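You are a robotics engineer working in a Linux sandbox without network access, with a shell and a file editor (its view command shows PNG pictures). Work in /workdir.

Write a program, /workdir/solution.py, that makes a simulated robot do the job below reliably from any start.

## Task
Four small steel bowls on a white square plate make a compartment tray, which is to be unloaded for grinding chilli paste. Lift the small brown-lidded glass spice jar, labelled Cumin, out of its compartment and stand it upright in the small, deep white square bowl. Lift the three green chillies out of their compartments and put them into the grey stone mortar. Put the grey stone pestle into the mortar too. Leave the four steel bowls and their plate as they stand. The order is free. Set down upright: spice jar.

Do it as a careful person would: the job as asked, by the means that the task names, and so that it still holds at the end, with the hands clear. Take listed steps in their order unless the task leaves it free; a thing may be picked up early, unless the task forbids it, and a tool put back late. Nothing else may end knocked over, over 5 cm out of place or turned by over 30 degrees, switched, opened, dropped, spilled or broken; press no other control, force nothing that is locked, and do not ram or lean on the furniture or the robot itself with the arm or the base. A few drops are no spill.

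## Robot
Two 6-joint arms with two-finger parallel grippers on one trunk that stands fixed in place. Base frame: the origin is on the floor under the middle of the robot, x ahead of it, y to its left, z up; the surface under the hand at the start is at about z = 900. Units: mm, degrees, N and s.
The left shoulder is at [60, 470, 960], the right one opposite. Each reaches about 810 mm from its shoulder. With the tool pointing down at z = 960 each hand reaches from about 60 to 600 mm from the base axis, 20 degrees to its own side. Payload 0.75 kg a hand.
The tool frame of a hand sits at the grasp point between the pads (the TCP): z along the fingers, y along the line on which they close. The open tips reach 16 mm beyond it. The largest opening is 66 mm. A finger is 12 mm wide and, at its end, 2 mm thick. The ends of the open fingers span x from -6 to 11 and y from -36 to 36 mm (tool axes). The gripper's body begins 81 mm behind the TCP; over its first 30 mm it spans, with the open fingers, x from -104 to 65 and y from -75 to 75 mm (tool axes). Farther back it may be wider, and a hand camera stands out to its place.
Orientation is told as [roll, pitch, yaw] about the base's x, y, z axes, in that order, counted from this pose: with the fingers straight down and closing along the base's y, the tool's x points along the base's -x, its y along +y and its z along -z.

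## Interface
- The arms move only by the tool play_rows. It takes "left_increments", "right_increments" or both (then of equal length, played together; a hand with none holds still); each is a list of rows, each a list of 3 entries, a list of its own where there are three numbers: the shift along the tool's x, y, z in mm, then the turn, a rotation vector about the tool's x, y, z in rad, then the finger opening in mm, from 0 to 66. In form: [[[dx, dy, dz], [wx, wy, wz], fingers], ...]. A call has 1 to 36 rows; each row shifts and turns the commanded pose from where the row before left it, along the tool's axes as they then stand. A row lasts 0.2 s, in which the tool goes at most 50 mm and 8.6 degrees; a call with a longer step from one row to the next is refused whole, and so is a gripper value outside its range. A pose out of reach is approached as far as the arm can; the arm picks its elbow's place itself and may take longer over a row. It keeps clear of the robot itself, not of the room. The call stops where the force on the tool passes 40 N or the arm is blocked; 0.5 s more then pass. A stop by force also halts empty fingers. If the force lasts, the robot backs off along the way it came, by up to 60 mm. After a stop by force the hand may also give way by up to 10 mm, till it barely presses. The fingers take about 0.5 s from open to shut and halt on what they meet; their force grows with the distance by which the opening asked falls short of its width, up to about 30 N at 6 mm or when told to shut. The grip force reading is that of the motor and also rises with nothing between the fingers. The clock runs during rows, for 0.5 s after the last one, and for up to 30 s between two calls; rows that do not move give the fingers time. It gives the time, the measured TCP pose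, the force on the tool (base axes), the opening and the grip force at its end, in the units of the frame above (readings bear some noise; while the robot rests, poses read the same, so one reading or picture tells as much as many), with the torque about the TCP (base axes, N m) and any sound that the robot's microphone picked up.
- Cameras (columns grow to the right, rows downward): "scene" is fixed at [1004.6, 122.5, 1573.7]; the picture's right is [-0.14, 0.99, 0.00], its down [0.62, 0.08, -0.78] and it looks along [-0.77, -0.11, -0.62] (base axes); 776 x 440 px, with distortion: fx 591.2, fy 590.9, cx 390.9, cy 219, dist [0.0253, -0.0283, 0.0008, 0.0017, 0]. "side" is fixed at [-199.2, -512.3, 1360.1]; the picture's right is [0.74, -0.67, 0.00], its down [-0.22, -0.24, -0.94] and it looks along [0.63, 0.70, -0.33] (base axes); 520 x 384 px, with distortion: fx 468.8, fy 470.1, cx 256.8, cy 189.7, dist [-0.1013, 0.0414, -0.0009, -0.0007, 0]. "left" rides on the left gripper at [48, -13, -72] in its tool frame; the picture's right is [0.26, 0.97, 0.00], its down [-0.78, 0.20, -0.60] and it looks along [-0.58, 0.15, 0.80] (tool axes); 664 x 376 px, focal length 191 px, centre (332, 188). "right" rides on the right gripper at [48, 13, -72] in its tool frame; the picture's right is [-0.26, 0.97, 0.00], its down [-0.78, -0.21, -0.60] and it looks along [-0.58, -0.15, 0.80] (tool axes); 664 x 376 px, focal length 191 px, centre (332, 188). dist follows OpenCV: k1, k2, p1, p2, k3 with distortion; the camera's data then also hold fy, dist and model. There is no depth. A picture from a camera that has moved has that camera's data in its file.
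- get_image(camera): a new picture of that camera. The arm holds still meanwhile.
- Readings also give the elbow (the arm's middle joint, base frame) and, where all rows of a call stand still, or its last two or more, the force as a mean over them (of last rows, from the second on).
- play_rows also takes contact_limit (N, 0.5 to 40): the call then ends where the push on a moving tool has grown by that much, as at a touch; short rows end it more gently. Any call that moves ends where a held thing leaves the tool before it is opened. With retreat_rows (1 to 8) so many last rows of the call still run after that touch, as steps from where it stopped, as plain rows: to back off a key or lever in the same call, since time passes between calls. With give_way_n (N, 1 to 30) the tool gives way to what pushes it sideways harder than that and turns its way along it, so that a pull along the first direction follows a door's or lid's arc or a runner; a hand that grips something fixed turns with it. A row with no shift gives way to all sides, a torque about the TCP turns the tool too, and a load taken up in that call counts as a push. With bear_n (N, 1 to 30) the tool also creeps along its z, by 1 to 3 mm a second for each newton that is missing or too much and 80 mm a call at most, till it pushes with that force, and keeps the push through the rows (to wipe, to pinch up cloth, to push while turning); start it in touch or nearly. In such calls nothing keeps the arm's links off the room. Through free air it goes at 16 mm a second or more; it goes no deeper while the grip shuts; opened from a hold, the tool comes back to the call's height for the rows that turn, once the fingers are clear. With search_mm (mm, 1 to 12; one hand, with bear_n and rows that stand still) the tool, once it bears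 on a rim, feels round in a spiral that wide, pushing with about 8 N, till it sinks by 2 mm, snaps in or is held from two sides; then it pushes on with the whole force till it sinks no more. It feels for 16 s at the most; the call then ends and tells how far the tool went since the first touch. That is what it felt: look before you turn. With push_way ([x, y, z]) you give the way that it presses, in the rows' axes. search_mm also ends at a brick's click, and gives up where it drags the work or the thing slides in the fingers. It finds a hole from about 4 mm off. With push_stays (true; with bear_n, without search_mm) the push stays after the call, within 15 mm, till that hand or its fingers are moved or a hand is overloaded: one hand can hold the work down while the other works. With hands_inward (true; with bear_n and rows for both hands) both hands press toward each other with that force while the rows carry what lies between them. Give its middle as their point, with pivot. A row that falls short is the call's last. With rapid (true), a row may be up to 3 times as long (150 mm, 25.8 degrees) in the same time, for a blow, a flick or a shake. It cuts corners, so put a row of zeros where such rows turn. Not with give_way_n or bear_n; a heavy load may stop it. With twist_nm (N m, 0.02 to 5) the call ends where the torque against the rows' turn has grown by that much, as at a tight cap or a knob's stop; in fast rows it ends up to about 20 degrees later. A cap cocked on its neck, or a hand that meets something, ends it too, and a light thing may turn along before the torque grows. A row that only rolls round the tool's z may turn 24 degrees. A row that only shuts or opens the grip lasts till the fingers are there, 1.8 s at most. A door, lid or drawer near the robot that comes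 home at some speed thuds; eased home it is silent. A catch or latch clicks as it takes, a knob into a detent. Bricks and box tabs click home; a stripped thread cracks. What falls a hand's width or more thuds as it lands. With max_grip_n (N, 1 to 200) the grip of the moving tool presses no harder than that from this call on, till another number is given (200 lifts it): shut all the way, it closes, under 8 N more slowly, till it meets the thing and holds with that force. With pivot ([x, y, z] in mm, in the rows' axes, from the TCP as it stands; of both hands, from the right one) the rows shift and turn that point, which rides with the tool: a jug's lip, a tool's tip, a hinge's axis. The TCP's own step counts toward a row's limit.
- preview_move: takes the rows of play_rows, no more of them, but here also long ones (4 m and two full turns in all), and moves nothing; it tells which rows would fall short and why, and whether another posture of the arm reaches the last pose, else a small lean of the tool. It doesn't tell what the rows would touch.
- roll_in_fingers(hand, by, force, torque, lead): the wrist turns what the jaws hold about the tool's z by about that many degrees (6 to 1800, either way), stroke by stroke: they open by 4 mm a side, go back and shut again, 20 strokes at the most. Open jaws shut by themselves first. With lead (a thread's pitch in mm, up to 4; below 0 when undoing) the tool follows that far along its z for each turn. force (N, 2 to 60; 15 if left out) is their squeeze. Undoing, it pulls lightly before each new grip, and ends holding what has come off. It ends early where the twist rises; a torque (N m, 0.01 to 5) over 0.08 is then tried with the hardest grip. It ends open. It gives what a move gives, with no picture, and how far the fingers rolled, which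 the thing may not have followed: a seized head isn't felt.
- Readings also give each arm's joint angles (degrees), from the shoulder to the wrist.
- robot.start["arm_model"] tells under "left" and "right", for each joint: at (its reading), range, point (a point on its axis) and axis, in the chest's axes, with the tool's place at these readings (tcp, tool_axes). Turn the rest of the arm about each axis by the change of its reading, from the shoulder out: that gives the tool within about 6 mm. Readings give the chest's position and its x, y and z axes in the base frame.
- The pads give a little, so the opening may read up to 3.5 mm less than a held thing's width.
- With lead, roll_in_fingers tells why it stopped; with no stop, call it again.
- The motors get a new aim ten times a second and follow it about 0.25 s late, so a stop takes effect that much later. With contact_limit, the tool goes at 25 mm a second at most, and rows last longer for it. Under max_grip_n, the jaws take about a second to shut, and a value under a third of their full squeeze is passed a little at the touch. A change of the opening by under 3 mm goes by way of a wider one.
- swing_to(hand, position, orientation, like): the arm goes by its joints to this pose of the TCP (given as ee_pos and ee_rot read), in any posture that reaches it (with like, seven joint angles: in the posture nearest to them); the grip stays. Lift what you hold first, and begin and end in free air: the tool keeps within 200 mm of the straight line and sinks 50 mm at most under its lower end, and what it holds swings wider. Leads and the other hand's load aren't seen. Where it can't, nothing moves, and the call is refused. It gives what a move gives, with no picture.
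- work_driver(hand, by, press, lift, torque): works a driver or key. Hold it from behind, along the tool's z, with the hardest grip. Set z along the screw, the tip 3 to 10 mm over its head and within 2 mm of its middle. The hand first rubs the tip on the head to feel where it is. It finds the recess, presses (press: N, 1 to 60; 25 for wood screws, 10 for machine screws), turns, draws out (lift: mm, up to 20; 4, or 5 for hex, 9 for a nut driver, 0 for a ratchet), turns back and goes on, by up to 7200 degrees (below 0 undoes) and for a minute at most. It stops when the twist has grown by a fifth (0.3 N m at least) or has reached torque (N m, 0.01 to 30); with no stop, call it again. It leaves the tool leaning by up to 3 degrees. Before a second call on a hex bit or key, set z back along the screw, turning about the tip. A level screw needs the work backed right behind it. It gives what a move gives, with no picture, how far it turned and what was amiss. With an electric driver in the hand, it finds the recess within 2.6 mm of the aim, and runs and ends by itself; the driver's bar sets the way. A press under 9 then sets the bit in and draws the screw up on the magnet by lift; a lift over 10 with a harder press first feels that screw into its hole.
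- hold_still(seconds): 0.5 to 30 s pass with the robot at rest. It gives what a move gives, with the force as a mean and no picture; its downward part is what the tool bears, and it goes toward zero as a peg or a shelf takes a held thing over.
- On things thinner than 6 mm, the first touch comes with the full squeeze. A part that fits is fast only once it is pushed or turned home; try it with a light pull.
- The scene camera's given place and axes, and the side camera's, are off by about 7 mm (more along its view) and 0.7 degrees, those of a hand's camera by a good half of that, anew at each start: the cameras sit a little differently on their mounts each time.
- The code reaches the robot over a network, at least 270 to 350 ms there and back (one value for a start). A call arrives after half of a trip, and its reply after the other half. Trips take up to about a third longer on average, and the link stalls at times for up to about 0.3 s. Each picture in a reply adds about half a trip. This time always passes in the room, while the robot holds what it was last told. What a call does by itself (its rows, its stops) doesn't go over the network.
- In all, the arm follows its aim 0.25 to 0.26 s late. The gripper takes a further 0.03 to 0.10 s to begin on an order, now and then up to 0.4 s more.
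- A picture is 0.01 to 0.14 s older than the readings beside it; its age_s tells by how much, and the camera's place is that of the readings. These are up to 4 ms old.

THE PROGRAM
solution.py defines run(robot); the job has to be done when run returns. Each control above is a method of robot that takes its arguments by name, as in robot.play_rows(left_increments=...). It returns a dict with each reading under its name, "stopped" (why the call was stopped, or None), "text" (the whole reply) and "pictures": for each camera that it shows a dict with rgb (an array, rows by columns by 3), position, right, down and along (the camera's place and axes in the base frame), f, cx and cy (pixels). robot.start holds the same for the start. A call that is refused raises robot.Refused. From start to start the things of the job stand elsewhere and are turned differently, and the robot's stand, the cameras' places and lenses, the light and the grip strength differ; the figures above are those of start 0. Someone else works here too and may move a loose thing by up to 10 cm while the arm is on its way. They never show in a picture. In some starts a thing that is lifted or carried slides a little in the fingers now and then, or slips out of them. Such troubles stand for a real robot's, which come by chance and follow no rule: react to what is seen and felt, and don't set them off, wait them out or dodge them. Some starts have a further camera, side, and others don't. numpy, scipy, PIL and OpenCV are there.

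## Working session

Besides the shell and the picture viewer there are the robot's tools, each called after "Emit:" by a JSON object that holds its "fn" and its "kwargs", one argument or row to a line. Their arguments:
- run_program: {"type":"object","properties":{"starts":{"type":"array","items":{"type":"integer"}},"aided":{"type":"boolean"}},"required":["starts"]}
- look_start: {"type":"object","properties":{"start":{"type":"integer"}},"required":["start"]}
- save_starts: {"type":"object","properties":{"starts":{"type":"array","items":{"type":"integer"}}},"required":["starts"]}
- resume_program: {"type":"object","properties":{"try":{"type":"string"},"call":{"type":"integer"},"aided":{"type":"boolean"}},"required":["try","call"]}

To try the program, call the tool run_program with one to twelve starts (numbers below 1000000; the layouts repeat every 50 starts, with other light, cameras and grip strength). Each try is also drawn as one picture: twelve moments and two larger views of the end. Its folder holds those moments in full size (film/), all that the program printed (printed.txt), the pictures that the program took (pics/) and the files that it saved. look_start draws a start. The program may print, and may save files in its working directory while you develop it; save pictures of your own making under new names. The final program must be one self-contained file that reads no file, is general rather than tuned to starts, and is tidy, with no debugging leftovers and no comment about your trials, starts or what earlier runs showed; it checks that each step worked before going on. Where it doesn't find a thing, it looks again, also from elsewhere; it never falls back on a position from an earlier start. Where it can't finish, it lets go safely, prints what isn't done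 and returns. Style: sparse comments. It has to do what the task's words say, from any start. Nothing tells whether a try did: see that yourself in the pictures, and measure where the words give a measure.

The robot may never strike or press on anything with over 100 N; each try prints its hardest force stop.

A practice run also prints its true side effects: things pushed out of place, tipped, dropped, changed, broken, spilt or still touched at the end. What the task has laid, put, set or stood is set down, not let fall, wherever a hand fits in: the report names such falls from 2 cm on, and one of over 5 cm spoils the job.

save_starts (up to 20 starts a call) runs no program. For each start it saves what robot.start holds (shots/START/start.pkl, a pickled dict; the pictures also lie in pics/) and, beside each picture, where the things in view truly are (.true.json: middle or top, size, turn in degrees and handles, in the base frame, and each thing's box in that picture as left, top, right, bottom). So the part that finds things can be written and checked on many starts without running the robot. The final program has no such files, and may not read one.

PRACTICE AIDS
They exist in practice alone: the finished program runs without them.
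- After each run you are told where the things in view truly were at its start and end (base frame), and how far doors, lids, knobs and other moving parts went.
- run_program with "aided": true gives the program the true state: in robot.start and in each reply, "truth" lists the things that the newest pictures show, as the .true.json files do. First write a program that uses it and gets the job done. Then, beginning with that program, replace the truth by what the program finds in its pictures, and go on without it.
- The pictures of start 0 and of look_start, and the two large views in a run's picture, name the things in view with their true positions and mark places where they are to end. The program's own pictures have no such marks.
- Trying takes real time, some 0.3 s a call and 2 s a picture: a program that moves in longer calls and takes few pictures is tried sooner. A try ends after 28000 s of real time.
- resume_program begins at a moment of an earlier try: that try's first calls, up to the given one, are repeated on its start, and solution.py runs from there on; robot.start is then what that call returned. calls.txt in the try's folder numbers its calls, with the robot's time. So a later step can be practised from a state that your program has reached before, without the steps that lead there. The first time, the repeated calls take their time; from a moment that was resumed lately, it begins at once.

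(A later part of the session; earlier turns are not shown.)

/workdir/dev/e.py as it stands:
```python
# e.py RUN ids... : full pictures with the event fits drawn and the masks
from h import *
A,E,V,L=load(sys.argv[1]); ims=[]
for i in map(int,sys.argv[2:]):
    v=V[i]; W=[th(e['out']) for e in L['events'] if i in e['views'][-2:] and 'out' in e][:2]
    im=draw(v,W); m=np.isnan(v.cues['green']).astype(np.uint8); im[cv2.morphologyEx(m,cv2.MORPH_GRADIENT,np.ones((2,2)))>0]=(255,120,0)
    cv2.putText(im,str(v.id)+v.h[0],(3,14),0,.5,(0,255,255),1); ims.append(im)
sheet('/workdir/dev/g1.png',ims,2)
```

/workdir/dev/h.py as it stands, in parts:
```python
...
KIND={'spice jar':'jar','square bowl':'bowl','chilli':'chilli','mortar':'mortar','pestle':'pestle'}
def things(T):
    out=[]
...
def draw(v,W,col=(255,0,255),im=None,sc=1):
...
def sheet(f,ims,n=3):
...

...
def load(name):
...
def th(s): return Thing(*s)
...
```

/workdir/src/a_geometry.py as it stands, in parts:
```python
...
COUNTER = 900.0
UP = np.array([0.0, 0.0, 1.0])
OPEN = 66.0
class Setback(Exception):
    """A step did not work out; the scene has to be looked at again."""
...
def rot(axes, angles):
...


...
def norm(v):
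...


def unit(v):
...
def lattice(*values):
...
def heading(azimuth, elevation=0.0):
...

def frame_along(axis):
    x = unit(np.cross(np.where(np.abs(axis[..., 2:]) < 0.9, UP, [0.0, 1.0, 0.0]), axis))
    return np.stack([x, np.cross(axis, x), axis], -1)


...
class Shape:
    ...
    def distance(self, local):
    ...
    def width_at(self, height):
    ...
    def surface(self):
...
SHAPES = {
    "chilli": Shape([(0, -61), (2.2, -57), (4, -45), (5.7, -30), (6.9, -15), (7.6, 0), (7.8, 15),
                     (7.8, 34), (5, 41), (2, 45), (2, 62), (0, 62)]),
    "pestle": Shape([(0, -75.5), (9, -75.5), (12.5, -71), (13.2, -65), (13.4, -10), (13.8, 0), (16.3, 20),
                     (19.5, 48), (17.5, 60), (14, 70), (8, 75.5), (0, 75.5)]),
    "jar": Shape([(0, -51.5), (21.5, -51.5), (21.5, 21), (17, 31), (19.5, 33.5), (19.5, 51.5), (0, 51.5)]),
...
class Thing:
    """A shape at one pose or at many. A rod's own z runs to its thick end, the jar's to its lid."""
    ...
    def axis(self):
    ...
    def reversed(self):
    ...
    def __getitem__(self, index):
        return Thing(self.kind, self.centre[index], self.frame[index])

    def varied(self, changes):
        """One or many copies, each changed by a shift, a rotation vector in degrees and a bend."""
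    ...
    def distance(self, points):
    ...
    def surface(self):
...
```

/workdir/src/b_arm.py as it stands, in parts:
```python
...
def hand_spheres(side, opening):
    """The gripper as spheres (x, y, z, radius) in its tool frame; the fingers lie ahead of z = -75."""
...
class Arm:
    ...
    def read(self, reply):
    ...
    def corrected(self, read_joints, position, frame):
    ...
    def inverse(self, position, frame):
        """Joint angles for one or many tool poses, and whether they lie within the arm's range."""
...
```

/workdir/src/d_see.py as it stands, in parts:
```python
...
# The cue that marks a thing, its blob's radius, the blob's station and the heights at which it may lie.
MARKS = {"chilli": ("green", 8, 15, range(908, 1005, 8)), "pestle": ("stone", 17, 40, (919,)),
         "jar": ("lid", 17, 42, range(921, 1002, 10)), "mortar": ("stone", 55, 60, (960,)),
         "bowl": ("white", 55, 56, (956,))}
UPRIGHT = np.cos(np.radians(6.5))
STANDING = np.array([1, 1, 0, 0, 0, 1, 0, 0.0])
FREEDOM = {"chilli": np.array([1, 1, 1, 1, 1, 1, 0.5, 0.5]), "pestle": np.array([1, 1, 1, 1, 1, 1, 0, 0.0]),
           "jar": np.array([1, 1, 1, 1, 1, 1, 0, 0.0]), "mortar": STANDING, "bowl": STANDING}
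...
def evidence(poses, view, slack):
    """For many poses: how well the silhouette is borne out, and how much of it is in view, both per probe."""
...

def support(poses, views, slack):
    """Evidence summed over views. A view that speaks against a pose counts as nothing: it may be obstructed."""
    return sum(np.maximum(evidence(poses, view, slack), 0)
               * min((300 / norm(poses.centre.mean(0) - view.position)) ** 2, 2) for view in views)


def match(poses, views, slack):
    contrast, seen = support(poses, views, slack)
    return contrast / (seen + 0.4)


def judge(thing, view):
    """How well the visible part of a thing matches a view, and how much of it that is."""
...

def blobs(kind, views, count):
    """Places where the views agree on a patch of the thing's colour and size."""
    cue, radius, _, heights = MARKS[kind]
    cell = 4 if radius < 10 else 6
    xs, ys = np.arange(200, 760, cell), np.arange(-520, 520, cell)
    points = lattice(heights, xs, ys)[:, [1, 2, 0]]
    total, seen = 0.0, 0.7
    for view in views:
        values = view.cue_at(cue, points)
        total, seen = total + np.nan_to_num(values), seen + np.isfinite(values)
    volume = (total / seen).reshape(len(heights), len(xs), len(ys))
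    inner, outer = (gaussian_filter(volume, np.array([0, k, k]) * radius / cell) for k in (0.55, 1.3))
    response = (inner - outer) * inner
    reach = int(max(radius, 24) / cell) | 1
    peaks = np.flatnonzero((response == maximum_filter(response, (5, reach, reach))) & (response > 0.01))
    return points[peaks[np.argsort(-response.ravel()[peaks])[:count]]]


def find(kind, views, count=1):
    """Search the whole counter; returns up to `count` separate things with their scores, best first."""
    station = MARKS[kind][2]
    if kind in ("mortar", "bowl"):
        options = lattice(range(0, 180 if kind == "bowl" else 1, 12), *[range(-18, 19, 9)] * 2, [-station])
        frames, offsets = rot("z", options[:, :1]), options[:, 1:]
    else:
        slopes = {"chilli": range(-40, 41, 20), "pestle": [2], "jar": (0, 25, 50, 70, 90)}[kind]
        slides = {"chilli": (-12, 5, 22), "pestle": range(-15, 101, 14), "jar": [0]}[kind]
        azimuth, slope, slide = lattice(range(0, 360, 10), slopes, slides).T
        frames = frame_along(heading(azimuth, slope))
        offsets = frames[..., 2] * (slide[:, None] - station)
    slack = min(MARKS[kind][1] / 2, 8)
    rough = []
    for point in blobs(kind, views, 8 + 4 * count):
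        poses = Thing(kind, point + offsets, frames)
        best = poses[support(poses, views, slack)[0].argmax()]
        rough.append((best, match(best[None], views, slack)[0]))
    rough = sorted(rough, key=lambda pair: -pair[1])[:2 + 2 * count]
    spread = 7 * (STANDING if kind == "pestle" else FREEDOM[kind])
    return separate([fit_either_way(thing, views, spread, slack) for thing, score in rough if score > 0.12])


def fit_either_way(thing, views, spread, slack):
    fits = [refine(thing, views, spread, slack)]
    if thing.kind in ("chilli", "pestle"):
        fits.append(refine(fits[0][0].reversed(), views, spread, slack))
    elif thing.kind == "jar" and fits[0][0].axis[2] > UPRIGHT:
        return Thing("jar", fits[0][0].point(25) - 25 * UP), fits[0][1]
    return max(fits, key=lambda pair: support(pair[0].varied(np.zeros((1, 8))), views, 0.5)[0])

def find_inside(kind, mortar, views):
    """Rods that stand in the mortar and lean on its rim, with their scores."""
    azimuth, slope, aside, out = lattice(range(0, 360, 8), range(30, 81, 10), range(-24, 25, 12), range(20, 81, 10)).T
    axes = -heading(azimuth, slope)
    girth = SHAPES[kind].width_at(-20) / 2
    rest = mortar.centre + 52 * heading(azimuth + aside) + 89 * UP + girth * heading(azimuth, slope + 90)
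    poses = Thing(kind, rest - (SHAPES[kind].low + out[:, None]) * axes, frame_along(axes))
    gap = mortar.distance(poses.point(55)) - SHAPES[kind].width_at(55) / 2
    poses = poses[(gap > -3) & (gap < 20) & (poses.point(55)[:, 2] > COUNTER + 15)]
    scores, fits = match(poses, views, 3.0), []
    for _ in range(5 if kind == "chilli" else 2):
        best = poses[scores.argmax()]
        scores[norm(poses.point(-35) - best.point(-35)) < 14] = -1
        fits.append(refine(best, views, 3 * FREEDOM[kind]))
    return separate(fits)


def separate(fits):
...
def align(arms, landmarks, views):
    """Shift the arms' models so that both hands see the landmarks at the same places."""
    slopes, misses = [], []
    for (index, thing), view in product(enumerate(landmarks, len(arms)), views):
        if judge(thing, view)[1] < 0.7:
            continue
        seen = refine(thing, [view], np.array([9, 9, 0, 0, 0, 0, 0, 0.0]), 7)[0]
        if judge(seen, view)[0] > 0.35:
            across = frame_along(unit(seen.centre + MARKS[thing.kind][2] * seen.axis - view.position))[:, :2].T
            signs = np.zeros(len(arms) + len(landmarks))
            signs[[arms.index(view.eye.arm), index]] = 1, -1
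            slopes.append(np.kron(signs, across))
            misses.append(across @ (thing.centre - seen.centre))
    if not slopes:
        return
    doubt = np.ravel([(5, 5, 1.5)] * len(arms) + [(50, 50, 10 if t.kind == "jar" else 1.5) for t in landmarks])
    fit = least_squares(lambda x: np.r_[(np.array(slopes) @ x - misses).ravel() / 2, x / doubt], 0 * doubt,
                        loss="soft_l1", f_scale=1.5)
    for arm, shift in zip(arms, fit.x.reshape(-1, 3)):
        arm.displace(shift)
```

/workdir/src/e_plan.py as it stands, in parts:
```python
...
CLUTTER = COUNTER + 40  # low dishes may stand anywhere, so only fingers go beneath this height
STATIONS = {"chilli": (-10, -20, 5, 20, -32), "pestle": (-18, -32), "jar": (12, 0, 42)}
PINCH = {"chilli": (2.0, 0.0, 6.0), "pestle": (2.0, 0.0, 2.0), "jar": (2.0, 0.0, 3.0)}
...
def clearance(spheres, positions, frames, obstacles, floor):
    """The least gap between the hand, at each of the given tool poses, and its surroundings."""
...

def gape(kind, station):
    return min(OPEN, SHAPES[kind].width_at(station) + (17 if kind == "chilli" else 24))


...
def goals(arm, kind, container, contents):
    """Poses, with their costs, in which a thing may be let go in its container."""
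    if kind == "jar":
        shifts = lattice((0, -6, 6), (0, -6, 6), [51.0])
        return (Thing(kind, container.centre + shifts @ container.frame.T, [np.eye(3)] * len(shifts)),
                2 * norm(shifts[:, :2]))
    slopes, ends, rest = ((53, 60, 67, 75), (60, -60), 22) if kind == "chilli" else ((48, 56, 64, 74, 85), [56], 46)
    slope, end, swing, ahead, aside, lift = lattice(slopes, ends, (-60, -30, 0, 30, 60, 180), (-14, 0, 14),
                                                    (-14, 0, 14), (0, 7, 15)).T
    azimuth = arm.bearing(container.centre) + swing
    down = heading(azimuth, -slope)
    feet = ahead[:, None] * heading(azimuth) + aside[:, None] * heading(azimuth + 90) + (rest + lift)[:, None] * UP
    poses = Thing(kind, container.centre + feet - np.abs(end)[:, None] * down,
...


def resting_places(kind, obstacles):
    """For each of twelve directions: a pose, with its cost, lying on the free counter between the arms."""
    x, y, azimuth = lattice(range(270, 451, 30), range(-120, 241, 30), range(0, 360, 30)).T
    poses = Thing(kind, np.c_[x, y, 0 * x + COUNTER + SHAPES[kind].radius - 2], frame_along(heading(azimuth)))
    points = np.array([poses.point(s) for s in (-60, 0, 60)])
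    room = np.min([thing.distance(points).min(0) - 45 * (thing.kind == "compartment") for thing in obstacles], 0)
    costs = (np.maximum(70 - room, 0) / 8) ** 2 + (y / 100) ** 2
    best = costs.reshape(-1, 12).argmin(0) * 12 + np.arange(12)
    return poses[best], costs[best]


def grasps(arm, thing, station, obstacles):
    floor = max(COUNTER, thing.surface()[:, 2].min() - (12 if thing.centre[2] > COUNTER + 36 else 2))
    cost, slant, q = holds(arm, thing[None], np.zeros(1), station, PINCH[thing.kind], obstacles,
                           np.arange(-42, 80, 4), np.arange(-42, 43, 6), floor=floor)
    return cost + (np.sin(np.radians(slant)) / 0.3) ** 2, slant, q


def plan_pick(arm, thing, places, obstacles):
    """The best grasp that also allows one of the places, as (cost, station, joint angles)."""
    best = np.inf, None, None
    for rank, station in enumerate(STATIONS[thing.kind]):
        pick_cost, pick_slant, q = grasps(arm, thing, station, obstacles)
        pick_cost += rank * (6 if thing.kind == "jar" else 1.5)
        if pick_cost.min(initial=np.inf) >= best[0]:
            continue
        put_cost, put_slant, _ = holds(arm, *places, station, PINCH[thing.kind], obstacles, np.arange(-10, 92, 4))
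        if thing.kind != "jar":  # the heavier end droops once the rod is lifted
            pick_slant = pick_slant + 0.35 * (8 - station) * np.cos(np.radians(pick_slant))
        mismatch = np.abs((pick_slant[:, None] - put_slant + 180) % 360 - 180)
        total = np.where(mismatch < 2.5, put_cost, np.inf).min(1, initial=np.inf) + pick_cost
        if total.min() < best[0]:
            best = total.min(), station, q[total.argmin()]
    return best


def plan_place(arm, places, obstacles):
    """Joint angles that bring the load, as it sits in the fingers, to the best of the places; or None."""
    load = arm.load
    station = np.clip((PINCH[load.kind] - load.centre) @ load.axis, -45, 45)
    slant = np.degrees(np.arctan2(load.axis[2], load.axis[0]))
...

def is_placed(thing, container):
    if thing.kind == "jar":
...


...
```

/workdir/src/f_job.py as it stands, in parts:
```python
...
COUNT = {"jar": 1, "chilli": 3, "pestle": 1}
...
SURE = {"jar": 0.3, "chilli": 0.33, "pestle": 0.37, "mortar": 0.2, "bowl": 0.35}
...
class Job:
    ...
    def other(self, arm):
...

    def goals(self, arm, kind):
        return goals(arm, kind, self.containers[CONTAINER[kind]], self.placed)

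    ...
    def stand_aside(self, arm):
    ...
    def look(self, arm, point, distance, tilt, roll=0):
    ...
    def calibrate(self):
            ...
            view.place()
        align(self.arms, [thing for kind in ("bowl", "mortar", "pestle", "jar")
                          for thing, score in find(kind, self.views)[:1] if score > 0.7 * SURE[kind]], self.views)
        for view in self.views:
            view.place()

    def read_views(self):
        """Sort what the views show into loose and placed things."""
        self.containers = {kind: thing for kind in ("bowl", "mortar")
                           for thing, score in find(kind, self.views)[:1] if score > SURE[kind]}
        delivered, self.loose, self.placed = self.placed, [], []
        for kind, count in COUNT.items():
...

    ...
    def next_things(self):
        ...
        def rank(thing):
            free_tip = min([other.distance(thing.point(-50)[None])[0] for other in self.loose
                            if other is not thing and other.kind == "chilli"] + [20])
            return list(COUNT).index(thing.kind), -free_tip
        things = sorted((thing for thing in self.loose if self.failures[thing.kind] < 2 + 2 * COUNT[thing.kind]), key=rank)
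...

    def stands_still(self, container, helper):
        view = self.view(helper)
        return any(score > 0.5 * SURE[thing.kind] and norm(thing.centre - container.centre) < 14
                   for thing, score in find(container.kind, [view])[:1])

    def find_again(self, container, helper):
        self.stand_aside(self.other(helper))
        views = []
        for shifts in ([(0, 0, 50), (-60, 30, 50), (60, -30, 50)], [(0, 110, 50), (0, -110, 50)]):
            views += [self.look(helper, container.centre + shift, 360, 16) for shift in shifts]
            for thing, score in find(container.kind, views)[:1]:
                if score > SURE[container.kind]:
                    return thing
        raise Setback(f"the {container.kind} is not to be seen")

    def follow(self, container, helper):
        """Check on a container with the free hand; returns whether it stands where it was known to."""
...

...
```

```bash
cd /workdir/dev && export OMP_NUM_THREADS=1 OPENBLAS_NUM_THREADS=1 && python e.py 010_start11 76 77 78 39 && cp g1.png g2.png && python e.py 010_start4 49 50 && python -c "
import cv2,numpy as np
cv2.imwrite('g1.png',np.vstack([cv2.imread('g2.png'),cv2.imread('g1.png')]))"
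```

```text
(no output)
```

View /workdir/dev/g1.png

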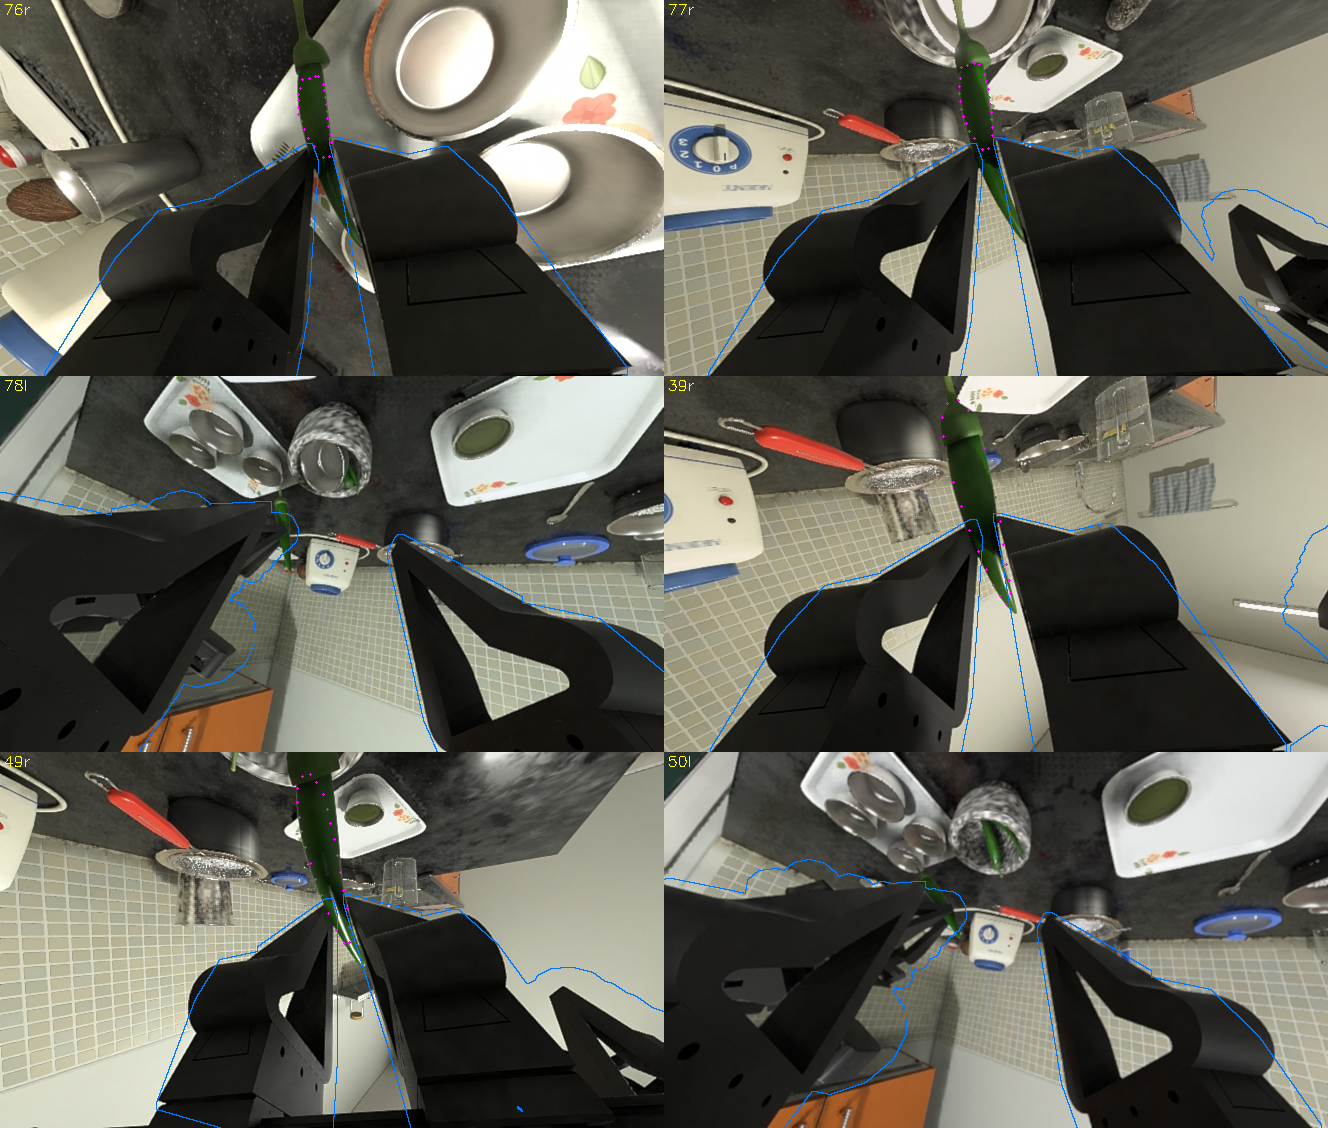

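```bash
cd /workdir/dev && export OMP_NUM_THREADS=1 OPENBLAS_NUM_THREADS=1 && cat > j5.py <<'E'
from h import *
old=refine
def nearness(view,p): return min((300 / norm(p - view.position)) ** 2, 2)
def mk(floor):
  def refine(thing, views, spread, slack=3.0, loyalty=0.002):
    shares = [judge(thing, view)[1] for view in views]
    useful = [(view, share, share*nearness(view,thing.centre)) for view, share in zip(views, shares) if share > 0.2]
    if not useful: return thing, 0.0
    ways = np.diag(spread)[spread > 0] if spread.ndim == 1 else spread
    mean, root = np.zeros(len(ways)), np.eye(len(ways))
    random = np.random.default_rng(0)
    for shrink in np.geomspace(1, 0.08, 9):
        trials = mean + random.standard_normal((30 * len(ways), len(ways))) @ root.T
        poses, scores = thing.varied(trials @ ways), 0
        for view, share, weight in useful:
            contrast, seen = evidence(poses, view, slack * shrink)
            scores += weight * (np.maximum(contrast, 0) / np.maximum(seen, floor*share) - loyalty * np.sum(trials ** 2, 1))
        elite = trials[np.argsort(-scores)[:len(trials) // 8]] - mean
        root = np.linalg.cholesky(elite.T @ elite / len(elite) + (0.15 * shrink) ** 2 * np.eye(len(ways)))
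        mean = mean + elite.mean(0)
    return thing.varied(mean @ ways), match(thing.varied(mean[None] @ ways), views, 1.5)[0]
  return refine
F={'old':old,'1.0':mk(1.0),'0.75':mk(.75)}
R={}
for r in ['010_start%d'%s for s in (2,3,4,5,10,11)]:
    A,E,V,L=load(r); cur={}
    for e in L['events']:
        if e['name'] not in('inspect','pick','check_load') or e['clock']>(700 if r[-2:]=='11' else 460 if r[-1] in '25' else 300): continue
        views=[V[i] for i in e['views']]; t0=th(e['thing']); k=t0.kind
        T=[u for u in views[-1].truth if KIND.get(u['name'])==k]
        if not T: continue
        u=min(T,key=lambda u:norm(u['centre']-t0.centre))
        for n,f in F.items():
            if e['name']=='inspect': t=f(th(e['out']) if norm(t0.centre-u['centre'])>12 else t0,views,6*LEEWAY[k],5.0)[0]
            elif e['name']=='pick': t=f(cur[n],views,4*LEEWAY[k])[0]
            else:
                v=views[0]; position,frame=v.eye.arm.corrected(v.read_joints,*v.read_pose); thing=t0
                if cur.get('last')=='check_load': continue
                turns = (frame * [2, 14, 3]).T
                swings = np.cross(np.radians(turns), thing.centre - position - frame @ PINCH[thing.kind])
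                ways = np.zeros((8, 8))
                ways[:3, :3] = 7 * thing.axis, 2 * frame[:, 1], 2 * np.cross(thing.axis, frame[:, 1])
                ways[3:6, :6], ways[6:, 6:] = np.c_[swings, turns], 6 * np.eye(2)
                lw = LEEWAY[k]; t=f(thing,views,(ways * lw[:, None])[lw > 0], loyalty=0.005)[0]
            cur[n]=t
            if norm(t.centre-u['centre'])<60: R.setdefault((k,e['name'],n),[]).append(np.r_[t.centre-u['centre'],np.degrees(np.arcsin(t.axis[2]))-90*(k=='jar')])
        cur['last']=e['name']
for k in sorted(R): print(*k,len(R[k]),np.mean(R[k],0),np.std(R[k],0))
E
time python j5.py
```

```text
chilli check_load 0.75 18 [  0.3  -5.2  -7.7 -12. ] [ 4.6  7.4  6.5 19.1]
chilli check_load 1.0 18 [  0.2  -5.   -7.9 -14.3] [ 4.5  7.4  7.  19.5]
chilli check_load old 18 [ -0.3  -5.1  -9.5 -15.1] [ 5.  10.1  8.2 24.1]
chilli inspect 0.75 19 [-1.1 -1.9  1.2  1.4] [2.  2.2 3.3 2.4]
chilli inspect 1.0 19 [-1.1 -1.9  1.2  1.4] [2.  2.2 3.3 2.4]
chilli inspect old 19 [-1.1 -1.9  1.2  1.4] [2.  2.2 3.3 2.4]
chilli pick 0.75 38 [-0.7 -2.4 -1.   1. ] [2.4 4.3 5.  3.8]
chilli pick 1.0 38 [-0.7 -2.  -0.9  1.5] [2.4 3.1 5.  3.6]
chilli pick old 38 [-0.7 -2.  -1.1  1.4] [2.4 3.1 5.1 3.8]
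jar check_load 0.75 6 [ 3.3  2.4  5.8 -1.4] [ 4.7  4.3 11.   1.8]
jar check_load 1.0 6 [ 3.3  1.9  5.7 -2. ] [ 4.3  4.5 11.2  1.5]
jar check_load old 6 [ 3.5  2.8  5.7 -1.4] [ 5.   4.1 11.1  1.5]
jar inspect 0.75 6 [-1.  -0.5  1.6 -0.5] [3.3 1.2 1.  0.3]
jar inspect 1.0 6 [-1.  -0.5  1.6 -0.5] [3.3 1.2 1.  0.3]
jar inspect old 6 [-1.  -0.5  1.6 -0.5] [3.3 1.3 1.  0.4]
jar pick 0.75 12 [ 2.6  1.6  0.9 -0.6] [2.8 3.7 2.5 0.2]
jar pick 1.0 12 [ 2.6  1.6  0.9 -0.6] [2.8 3.7 2.5 0.2]
jar pick old 12 [ 2.5  1.6  1.  -0.6] [2.7 3.6 2.4 0.2]
pestle check_load 0.75 2 [ -0.5  -0.6  -3.3 -16.5] [ 2.2  1.5  4.9 17. ]
pestle check_load 1.0 2 [ -0.4  -0.6  -3.5 -15.2] [ 2.3  1.6  4.7 15.4]
pestle check_load old 2 [  0.2   2.7  -6.4 -16.3] [ 1.1  3.8  3.4 16.7]
pestle inspect 0.75 3 [-1.7  1.7  1.1  2. ] [1.9 2.  2.5 1. ]
pestle inspect 1.0 3 [-1.7  1.8  0.9  2.1] [1.8 1.9 2.5 1. ]
pestle inspect old 3 [-1.9  1.7  1.   2.2] [1.8 1.8 2.5 1.1]
pestle pick 0.75 6 [-1.2  0.9 -0.9  2.3] [1.4 1.7 2.1 0.9]
pestle pick 1.0 6 [-1.2  0.9 -0.8  2.4] [1.4 1.7 2.1 0.8]
pestle pick old 6 [-1.3  1.  -1.   2.4] [1.4 1.6 2.  0.9]
real	0m23.026s
user	0m22.219s
sys	0m0.452s
```

```bash
cd /workdir/dev && export OMP_NUM_THREADS=1 OPENBLAS_NUM_THREADS=1 && grep -h "check_load.*pestle" ../runs/010_start5/log.txt ../runs/010_start2/log.txt ../runs/008_start1/log.txt | sed 's/  */ /g'; cat > j6.py <<'E'
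from h import *
ims=[]
for r,ids in (('010_start2',(22,29,36,43)),('010_start3',(22,29,36,43)),('010_start5',(34,41,50,75))):
    A,E,V,L=load(r)
    for e in L['events']:
        if e['name']=='check_load' and (e['views'][0] in ids or (r[-1]=='5' and e['thing'][0]=='pestle' and len(ims)<12)):
            v=V[e['views'][0]]; im=draw(v,[th(e['thing'])],(0,255,255)); im=draw(v,[th(e['out'])],im=im); ims.append(im[:270,170:470])
sheet('g1.png',ims[:12],4)
E
python j6.py
```

```text
 433 check_load v78 0.42 pestle(419,294,968) az-52 el-32 err[1,-1,-10] y-50 t37 z917-1039 0.55/0.7
 441 check_load v79 0.36 pestle(520,47,1103) az-45 el-79 err[4,-6,3] y-51 t106 z1021-1179 0.45/0.7
 444 check_load v81 0.27 pestle(518,41,1099) az-15 el-74 err[3,-5,2] y-30 t106 z1018-1176 0.36/0.7
 355 check_load v64 0.44 pestle(404,303,980) az-114 el0 err[-1,7,-3] y-113 t3 z961-1006 0.61/0.6
 363 check_load v65 0.34 pestle(493,80,1103) az144 el-80 err[-2,0,8] y139 t90 z1020-1171 0.46/0.6
 404 check_load v60 0.54 pestle(378,271,960) az62 el-41 err[1,1,0] y63 t41 z896-1025 0.72/0.8
 411 check_load v61 0.29 pestle(498,44,1095) az5 el-87 err[-2,1,-4] y46 t90 z1023-1174 0.42/0.8 0.13/0.5
```

View /workdir/dev/g1.png

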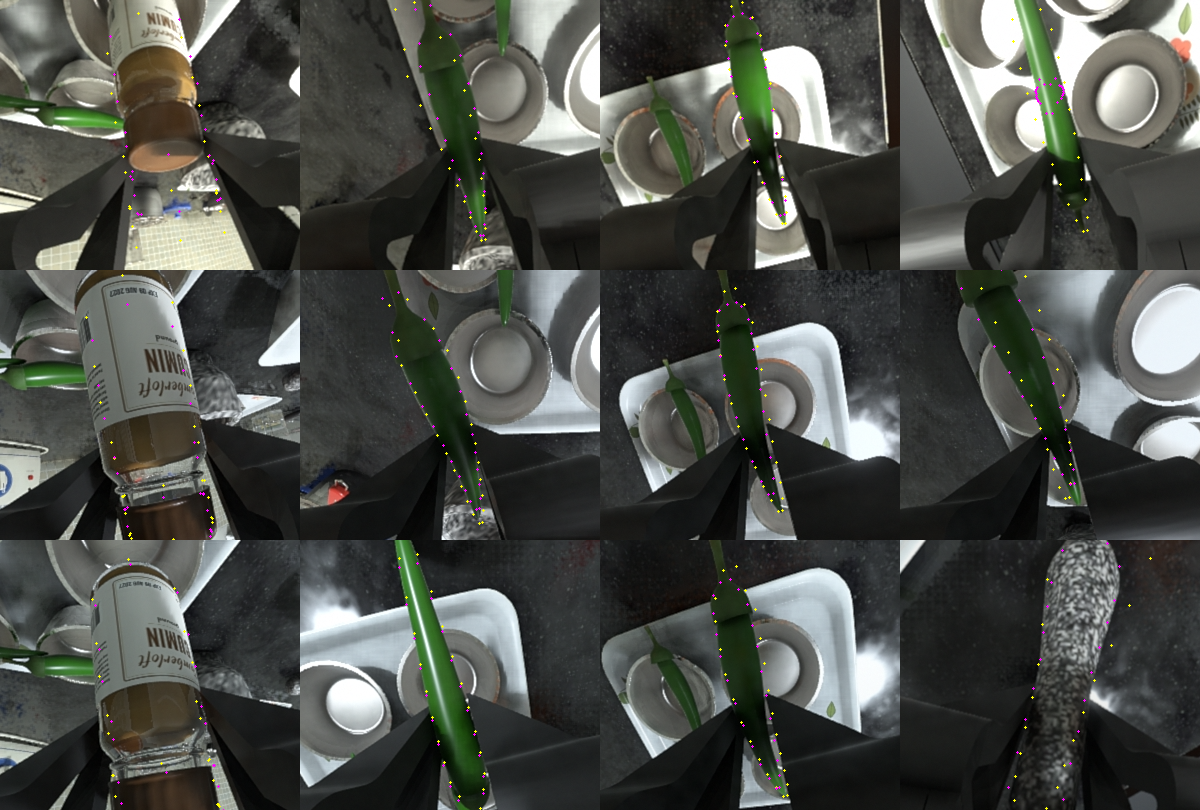

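```bash
cd /workdir && cp -r src src_010 && python - <<'E'
import re
def sub(f,a,b):
    s=open(f).read(); assert s.count(a)==1,(f,a,s.count(a)); open(f,'w').write(s.replace(a,b))
def between(f,a,b,new):
    s=open(f).read(); i=s.index(a); j=s.index(b,i) if b else len(s); open(f,'w').write(s[:i]+new+s[j:])
open('dev/ed.py','w').write('''def sub(f,a,b):
    f='/workdir/src/'+f; s=open(f).read(); assert s.count(a)==1,(f,a,s.count(a)); open(f,'w').write(s.replace(a,b))
def between(f,a,b,new):
    f='/workdir/src/'+f; s=open(f).read(); i=s.index(a); j=s.index(b,i) if b else len(s); open(f,'w').write(s[:i]+new+s[j:])
G,A,C,D,P,J='a_geometry.py b_arm.py c_eye.py d_see.py e_plan.py f_job.py'.split()
''')
f='src/d_see.py'
between(f,'MARKS = {','STANDING =','''MARKS = {"chilli": ("green", 8, 15, range(908, 1005, 8)), "pestle": ("stone", 17, 40, (919,)),
         "jar": ("lid", 17, 42, range(921, 1002, 10))}
UPRIGHT = np.cos(np.radians(14))  # the jar cannot rest at a smaller tilt
''')
between(f,'def support(','def match(','''def nearness(view, point):
    return min((300 / norm(point - view.position)) ** 2, 2)


def support(poses, views, slack):
    """Evidence summed over views. A view that speaks against a pose counts as nothing: it may be obstructed."""
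    return sum(np.maximum(evidence(poses, view, slack), 0) * nearness(view, poses.centre.mean(0)) for view in views)


''')
between(f,'def refine(','def blobs(','''def refine(thing, views, spread, slack=3.0, loyalty=0.002):
    """Fit a pose to the views by the cross-entropy method. `spread` holds the ways and amounts it may be off."""
    views = [view for view in views if judge(thing, view)[1] > 0.2]
    if not views:
        return thing, 0.0
    shares = [judge(thing, view)[1] for view in views]
    ways = np.diag(spread)[spread > 0] if spread.ndim == 1 else spread
    mean, root = np.zeros(len(ways)), np.eye(len(ways))
    random = np.random.default_rng(0)
    for shrink in np.geomspace(1, 0.08, 9):
        trials = mean + random.standard_normal((30 * len(ways), len(ways))) @ root.T
        poses, strain, scores = thing.varied(trials @ ways), loyalty * np.sum(trials ** 2, 1), 0.0
        for view, share in zip(views, shares):
            contrast, seen = np.maximum(evidence(poses, view, slack * shrink), 0)
            scores += share * nearness(view, thing.centre) * (contrast / np.maximum(seen, share) - strain)
        elite = trials[np.argsort(-scores)[:len(trials) // 8]] - mean
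        root = np.linalg.cholesky(elite.T @ elite / len(elite) + (0.15 * shrink) ** 2 * np.eye(len(ways)))
        mean = mean + elite.mean(0)
    return thing.varied(mean @ ways), match(thing.varied(mean[None] @ ways), views, 1.5)[0]


def find_container(kind, views, middle=(470, 30), span=(240, 360)):
    """The best fit of the bowl or the mortar within a part of the counter, with its score."""
    x, y, yaw = lattice(*(np.arange(m - s, m + s + 1, 12) for m, s in zip(middle, span)),
                        range(0, 180, 30) if kind == "bowl" else [0]).T
    poses = Thing(kind, np.c_[x, y, 0 * x + COUNTER], rot("z", yaw[:, None]))
    scores, fits = match(poses, views, 8.0), []
    for _ in range(4):
        best = scores.argmax()
        scores[(norm(poses.centre - poses.centre[best]) < 30) & (np.abs(yaw - yaw[best]) < 45)] = -1
        fits.append(refine(poses[best], views, 7 * STANDING, 8.0))
    return max(fits, key=lambda pair: pair[1])


''')
between(f,'def find(kind','def find_inside(','''def find(kind, views, count=1):
    """Search the whole counter for `count` things; returns separate fits with their scores, best first."""
    slopes = {"chilli": range(-40, 41, 20), "pestle": [2], "jar": (0, 25, 50, 70, 90)}[kind]
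    slides = {"chilli": (-12, 5, 22), "pestle": range(-15, 101, 14), "jar": [0]}[kind]
    azimuth, slope, slide = lattice(range(0, 360, 10), slopes, slides).T
    frames = frame_along(heading(azimuth, slope))
    offsets = frames[..., 2] * (slide[:, None] - MARKS[kind][2])
    slack = min(MARKS[kind][1] / 2, 8)
    rough = []
    for point in blobs(kind, views, 8 + 4 * count):
        poses = Thing(kind, point + offsets, frames)
        best = poses[support(poses, views, slack)[0].argmax()]
        rough.append((best, match(best[None], views, slack)[0]))
    rough = sorted(rough, key=lambda pair: -pair[1])[:2 + 2 * count]
    spread = 7 * (STANDING if kind == "pestle" else FREEDOM[kind])
    return separate([fit_either_way(thing, views, spread, slack) for thing, score in rough if score > 0.12])


def fit_either_way(thing, views, spread, slack):
    """Refine a pose and its likeliest rival, the rod reversed or the jar upright; returns the better one."""
    fit = refine(thing, views, spread, slack)
    if thing.kind == "jar":
        rival = refine(Thing("jar", fit[0].point(38) - 38 * UP), views, spread * (np.arange(8) < 3), slack)
        return rival if fit[0].axis[2] > UPRIGHT or rival[1] > 0.95 * fit[1] else fit
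    rival = refine(fit[0].reversed(), views, spread, slack)
    return max(fit, rival, key=lambda pair: support(pair[0].varied(np.zeros((1, 8))), views, 0.5)[0])


''')
sub(f,'''            across = frame_along(unit(seen.centre + MARKS[thing.kind][2] * seen.axis - view.position))[:, :2].T''',
'''            across = frame_along(unit(seen.point(50) - view.position))[:, :2].T''')

f='src/e_plan.py'
between(f,'def gape(','def goals(','''def gape(width):
    return min(OPEN, width + (17 if width < 20 else 24))


def hand_frames(arm, poses, tilts, leans=(0,)):
    """Tool frames that close across rods at the given poses, as (pose index, frame, slant).

    The slant is the angle from the tool's x to the rod's axis.
    """
    index, tilt, lean, flip = lattice(np.arange(len(poses.centre)), tilts, leans, (-1, 1)).T
    rods = poses[index.astype(int)]
    bearing = arm.bearing(rods.centre)
    z = unit(heading(bearing, tilt - 90) + np.tan(np.radians(lean))[:, None] * heading(bearing + 90))
    y = flip[:, None] * unit(np.cross(z, rods.axis) + 1e-6 * heading(bearing + 90))
    frame = np.stack([np.cross(y, z), y, z], -1)
    along = np.einsum("ni,nij->nj", rods.axis, frame)
    return index.astype(int), frame, np.degrees(np.arctan2(along[:, 2], along[:, 0]))


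def postures(arm, position, frame, width, obstacles, floor=COUNTER):
    """Costs and joint angles of tool poses at which the fingers work on something of the given width."""
    spheres, shut = hand_spheres(arm.side, gape(width)), hand_spheres(arm.side, width)
    spheres = np.r_[spheres, shut[shut[:, 2] > -1]]
    tips = position[:, 2] + (frame[:, 2] @ spheres[spheres[:, 2] > 7, :3].T).min(1)
    shortfall = np.maximum(floor + 1 - tips, 0)
    position = position + shortfall[:, None] * UP
    q, keep = arm.inverse(position, frame)
    keep &= shortfall < 8
    floors = np.where(spheres[:, 2] < -75, CLUTTER, COUNTER - 12)
    gap, chilli_gap = (clearance(spheres, position[keep], frame[keep],
                                 [thing for thing in obstacles if (thing.kind == "chilli") == light], floors)
                       for light in (False, True))
    cost = np.full(len(q), np.inf)
    cost[keep] = np.where(gap > 0, 0.3 * np.maximum(12 - gap, 0) ** 2, np.inf) + np.maximum(8 - chilli_gap, 0) ** 2 / 12
    return (cost + shortfall + (q[:, 3] / 20) ** 2 + (np.maximum(60 - q[:, 2], 0) / 5) ** 2
            + (q[:, 5] / 90) ** 2 + (frame[:, 2, 1] / 0.22) ** 2), q


def holds(arm, poses, costs, station, obstacles, tilts, leans=(0,), floor=COUNTER):
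    """All sound ways to hold a rod by its `station` at the given poses, as (cost, slant, joint angles)."""
    index, frame, slant = hand_frames(arm, poses, tilts, leans)
    keep = np.abs(np.sin(np.radians(slant))) < 0.87
    position = poses[index[keep]].point(station) - frame[keep] @ PINCH[poses.kind]
    cost, q = postures(arm, position, frame[keep], poses.shape.width_at(station), obstacles, floor)
    return [values[np.isfinite(cost)] for values in (cost + costs[index[keep]], slant[keep], q)]


''')
sub(f,'''    slopes, ends, rest = ((53, 60, 67, 75), (60, -60), 22) if kind == "chilli" else ((48, 56, 64, 74, 85), [56], 46)
    slope, end, swing, ahead, aside, lift = lattice(slopes, ends, (-60, -30, 0, 30, 60, 180), (-14, 0, 14),
                                                    (-14, 0, 14), (0, 7, 15)).T''',
'''    if kind == "chilli":
        slopes, ends, spots, rest = (53, 60, 67, 75), (60, -60), (-14, 0, 14), 22
    else:
        slopes, ends, spots, rest = (48, 56, 64, 74, 85), [56], (-8, 0, 8), 46
    slope, end, swing, ahead, aside, lift = lattice(slopes, ends, (-60, -30, 0, 30, 60, 180), spots, spots,
                                                    (0, 7, 15)).T''')
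between(f,'def resting_places(','def is_placed(','''def resting_places(kind, obstacles):
    """For each of twelve directions: a pose, with its cost, lying on the free counter among the known things."""
    front = min(thing.centre[0] for thing in obstacles)
    x, y, azimuth = lattice(front + np.arange(30, 181, 30), range(-120, 301, 30), range(0, 360, 30)).T
    poses = Thing(kind, np.c_[x, y, 0 * x + COUNTER + SHAPES[kind].radius - 2], frame_along(heading(azimuth)))
    points = np.array([poses.point(s) for s in (-60, 0, 60)])
    room = np.min([thing.distance(points).min(0) - 45 * (thing.kind == "compartment") for thing in obstacles], 0)
    costs = (np.maximum(70 - room, 0) / 8) ** 2 + (y / 100) ** 2 + ((x - front) / 70) ** 2
    best = costs.reshape(-1, 12).argmin(0) * 12 + np.arange(12)
    return poses[best], costs[best]


def plan_pick(arm, thing, places, obstacles):
    """The best grasp that also allows one of the places, as (cost, station, joint angles)."""
    floor = max(COUNTER, thing.surface()[:, 2].min() - (12 if thing.centre[2] > COUNTER + 36 else 2))
    best = np.inf, None, None
    for station, reluctance in STATIONS[thing.kind].items():
        pick_cost, slant, q = holds(arm, thing[None], np.zeros(1), station, obstacles,
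                                    np.arange(-42, 80, 4), np.arange(-42, 43, 6), floor)
        pick_cost += reluctance + (np.sin(np.radians(slant)) / 0.3) ** 2
        if pick_cost.min(initial=np.inf) >= best[0]:
            continue
        put_cost, put_slant, _ = holds(arm, *places, station, obstacles, np.arange(-10, 92, 4))
        if thing.kind != "jar":  # the heavier end droops once the rod is lifted
            slant = slant + 0.35 * (8 - station) * np.cos(np.radians(slant))
        total = np.where(angle_between(slant[:, None], put_slant) < 2.5, put_cost, np.inf).min(1, initial=np.inf)
        total += pick_cost
        if total.min() < best[0]:
            best = total.min(), station, q[total.argmin()]
    return best


def plan_place(arm, places, obstacles):
    """Joint angles that bring the load, as it sits in the fingers, to the best of the places; or None."""
    load, (poses, costs) = arm.load, places
    index, frame, slant = hand_frames(arm, poses, np.arange(-20, 96, 3))
    mismatch = angle_between(slant, np.degrees(np.arctan2(load.axis[2], load.axis[0])))
    keep = mismatch < (10 if load.kind == "jar" else 20)
    if not keep.any():
        return None
    rods = poses[index[keep]]
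    foot = -52 * rods.axis[:, 2:]
    position = rods.point(foot) - np.einsum("nij,nj->ni", frame[keep], load.point(foot))
    cost, q = postures(arm, position, frame[keep], arm.opening + 1, obstacles)
    cost += costs[index[keep]] + (mismatch[keep] / 3) ** 2 + norm(q - arm.joints) / 20
    return q[cost.argmin()] if np.isfinite(cost.min()) else None


''')
sub(f,'''STATIONS = {"chilli": (-10, -20, 5, 20, -32), "pestle": (-18, -32), "jar": (12, 0, 42)}''',
'''STATIONS = {"chilli": {-10: 0, -20: 3, 5: 3, 20: 4, -32: 14},  # where a thing may be held, and at what cost
            "pestle": {-18: 0, -32: 2, 0: 10, -55: 20, 45: 25}, "jar": {12: 0, 0: 6, 42: 12}}''')
sub('src/a_geometry.py','''def frame_along(''','''def angle_between(a, b):
    return np.abs((a - b + 180) % 360 - 180)


def frame_along(''')
sub('src/a_geometry.py','''self.frame[index])''','''self.frame[index], self.bend)''')

f='src/f_job.py'
sub(f,'''        align(self.arms, [thing for kind in ("bowl", "mortar", "pestle", "jar")
                          for thing, score in find(kind, self.views)[:1] if score > 0.7 * SURE[kind]], self.views)
''','''        fits = [find_container(kind, self.views) for kind in ("bowl", "mortar")]
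        fits += find("pestle", self.views)[:1] + find("jar", self.views)[:1]
        align(self.arms, [thing for thing, score in fits if score > 0.7 * SURE[thing.kind]], self.views)
''')
sub(f,'''        self.containers = {kind: thing for kind in ("bowl", "mortar")
                           for thing, score in find(kind, self.views)[:1] if score > SURE[kind]}
''','''        fits = [find_container(kind, self.views) for kind in ("bowl", "mortar")]
        self.containers = {thing.kind: thing for thing, score in fits if score > SURE[thing.kind]}
''')
sub(f,'''            free_tip = min([other.distance(thing.point(-50)[None])[0] for other in self.loose
                            if other is not thing and other.kind == "chilli"] + [20])
            return list(COUNT).index(thing.kind), -free_tip''','''            room_at_stem = min([other.distance(thing.point(50)[None])[0] for other in self.loose
                                if other is not thing and other.kind == "chilli"] + [20])
            return list(COUNT).index(thing.kind), -room_at_stem''')
between(f,'    def stands_still(','    def follow(','''    def stands_still(self, container, helper):
        seen, score = find_container(container.kind, [self.view(helper)], container.centre[:2], (108, 108))
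        return score > 0.5 * SURE[seen.kind] and norm(seen.centre - container.centre) < 14

    def find_again(self, container, helper):
        self.stand_aside(self.other(helper))
        views = []
        for shifts in ([(0, 0, 50), (-60, 30, 50), (60, -30, 50)], [(0, 110, 50), (0, -110, 50)]):
            views += [self.look(helper, container.centre + shift, 360, 16) for shift in shifts]
            seen, score = find_container(container.kind, views, container.centre[:2], (144, 144))
            if score > SURE[seen.kind]:
                return seen
        raise Setback(f"the {container.kind} is not to be seen")

''')
E
cd dev; export OMP_NUM_THREADS=1 OPENBLAS_NUM_THREADS=1; cat > j7.py <<'E'
from h import *
import re
for r in sys.argv[1:]:
    A,E,V,L=load(r); print('==',r); seen=set(); out=[]
    for l in open(f'/workdir/runs/{r}/log.txt'):
        m=re.search(r'find (bowl|mortar|jar) v(\d+)/(\d+)',l)
        if not m or m.group(0) in seen or int(m[2])>105 or int(m[3])>12: continue
        seen.add(m.group(0)); k,i,n=m[1],int(m[2]),int(m[3])
        views=V[i-n+1:i+1] if i!=17 else V[3:9]+V[12:18]
        U=[u for v in views for u in v.truth if KIND.get(u['name'])==k]
        if not U: continue
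        u=U[-1]; t0=time.time()
        if k=='jar': t,s=find(k,views)[0]
        else: t,s=find_container(k,views) if n>=12 else find_container(k,views,np.add(u['centre'][:2],3),(108,108))
        out.append('%s%d/%d %.2f %d%s'%(k[0],i,n,s,norm((t.centre-u['centre'])[:2]),' el%d/t%d'%(np.degrees(np.arcsin(t.axis[2])),u['tilt']) if k=='jar' else ''))
    print(' | '.join(out))
E
(python j7.py 010_start2 010_start3 010_start4 > a.txt & python j7.py 010_start5 010_start10 010_start11 > b.txt; wait); cat a.txt b.txt
```

```text
== 010_start2
b17/12 0.73 2 | m17/12 0.47 3 | j17/12 0.57 3 el90/t0 | b24/1 0.41 1 | m31/1 0.29 1 | m38/1 0.32 1 | m45/1 0.31 1 | m47/1 0.33 0 | b59/12 0.71 2 | m59/12 0.44 3 | j59/12 0.50 4 el90/t0 | m66/1 0.25 3 | b78/12 0.71 2 | m78/12 0.41 3 | j78/12 0.50 4 el90/t0
== 010_start3
b17/12 0.80 1 | m17/12 0.45 1 | j17/12 0.54 2 el90/t0 | b24/1 0.46 1 | m31/1 0.27 1 | m38/1 0.29 0 | m45/1 0.28 1 | m48/3 0.39 1 | m50/5 0.41 1 | m52/1 0.32 3 | m55/3 0.37 0 | m57/5 0.40 1 | b69/12 0.78 1 | m69/12 0.42 1 | m88/1 0.23 1 | b100/12 0.78 1 | m100/12 0.38 0
== 010_start4
b17/12 0.79 2 | m17/12 0.46 3 | j17/12 0.60 1 el90/t0 | b24/1 0.00 148 | b27/3 0.69 1 | m34/1 0.33 3 | m41/1 0.33 4 | m43/1 0.31 3 | m50/1 0.32 3 | b62/12 0.73 2 | m62/12 0.42 3 | j62/12 0.40 3 el90/t0 | b76/12 0.73 2 | m76/12 0.42 3 | j76/12 0.40 2 el90/t0 | b83/1 0.50 1 | m92/1 0.37 1 | m95/3 0.44 3
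== 010_start5
b17/12 0.72 2 | m17/12 0.47 2 | j17/12 0.56 1 el90/t0 | b36/1 0.51 3 | m43/1 0.30 3 | m45/1 0.35 3 | m52/1 0.29 3 | m59/1 0.24 3 | m61/1 0.24 3 | b73/12 0.69 2 | m73/12 0.44 2 | j73/12 0.38 3 el90/t0 | m80/1 0.27 4 | m82/1 0.24 3 | b94/12 0.71 2 | m94/12 0.37 2 | j94/12 0.37 2 el90/t0
== 010_start10
b17/12 0.73 3 | m17/12 0.43 3 | j17/12 0.52 4 el90/t0 | b24/1 0.46 2 | b27/3 0.69 3 | m34/1 0.35 1 | m41/1 0.32 1 | m48/1 0.32 1 | m51/3 0.42 1 | m53/5 0.44 1 | m55/1 0.23 8 | b67/12 0.69 3 | m67/12 0.39 3
== 010_start11
b17/12 0.81 3 | m17/12 0.46 3 | j17/12 0.57 3 el90/t0 | b24/1 0.47 3 | m31/1 0.32 2 | m33/1 0.38 2 | m40/1 0.31 2 | m47/1 0.35 2 | b59/12 0.77 3 | m59/12 0.42 4 | m78/1 0.35 2 | b90/12 0.77 3 | m90/12 0.42 3
```

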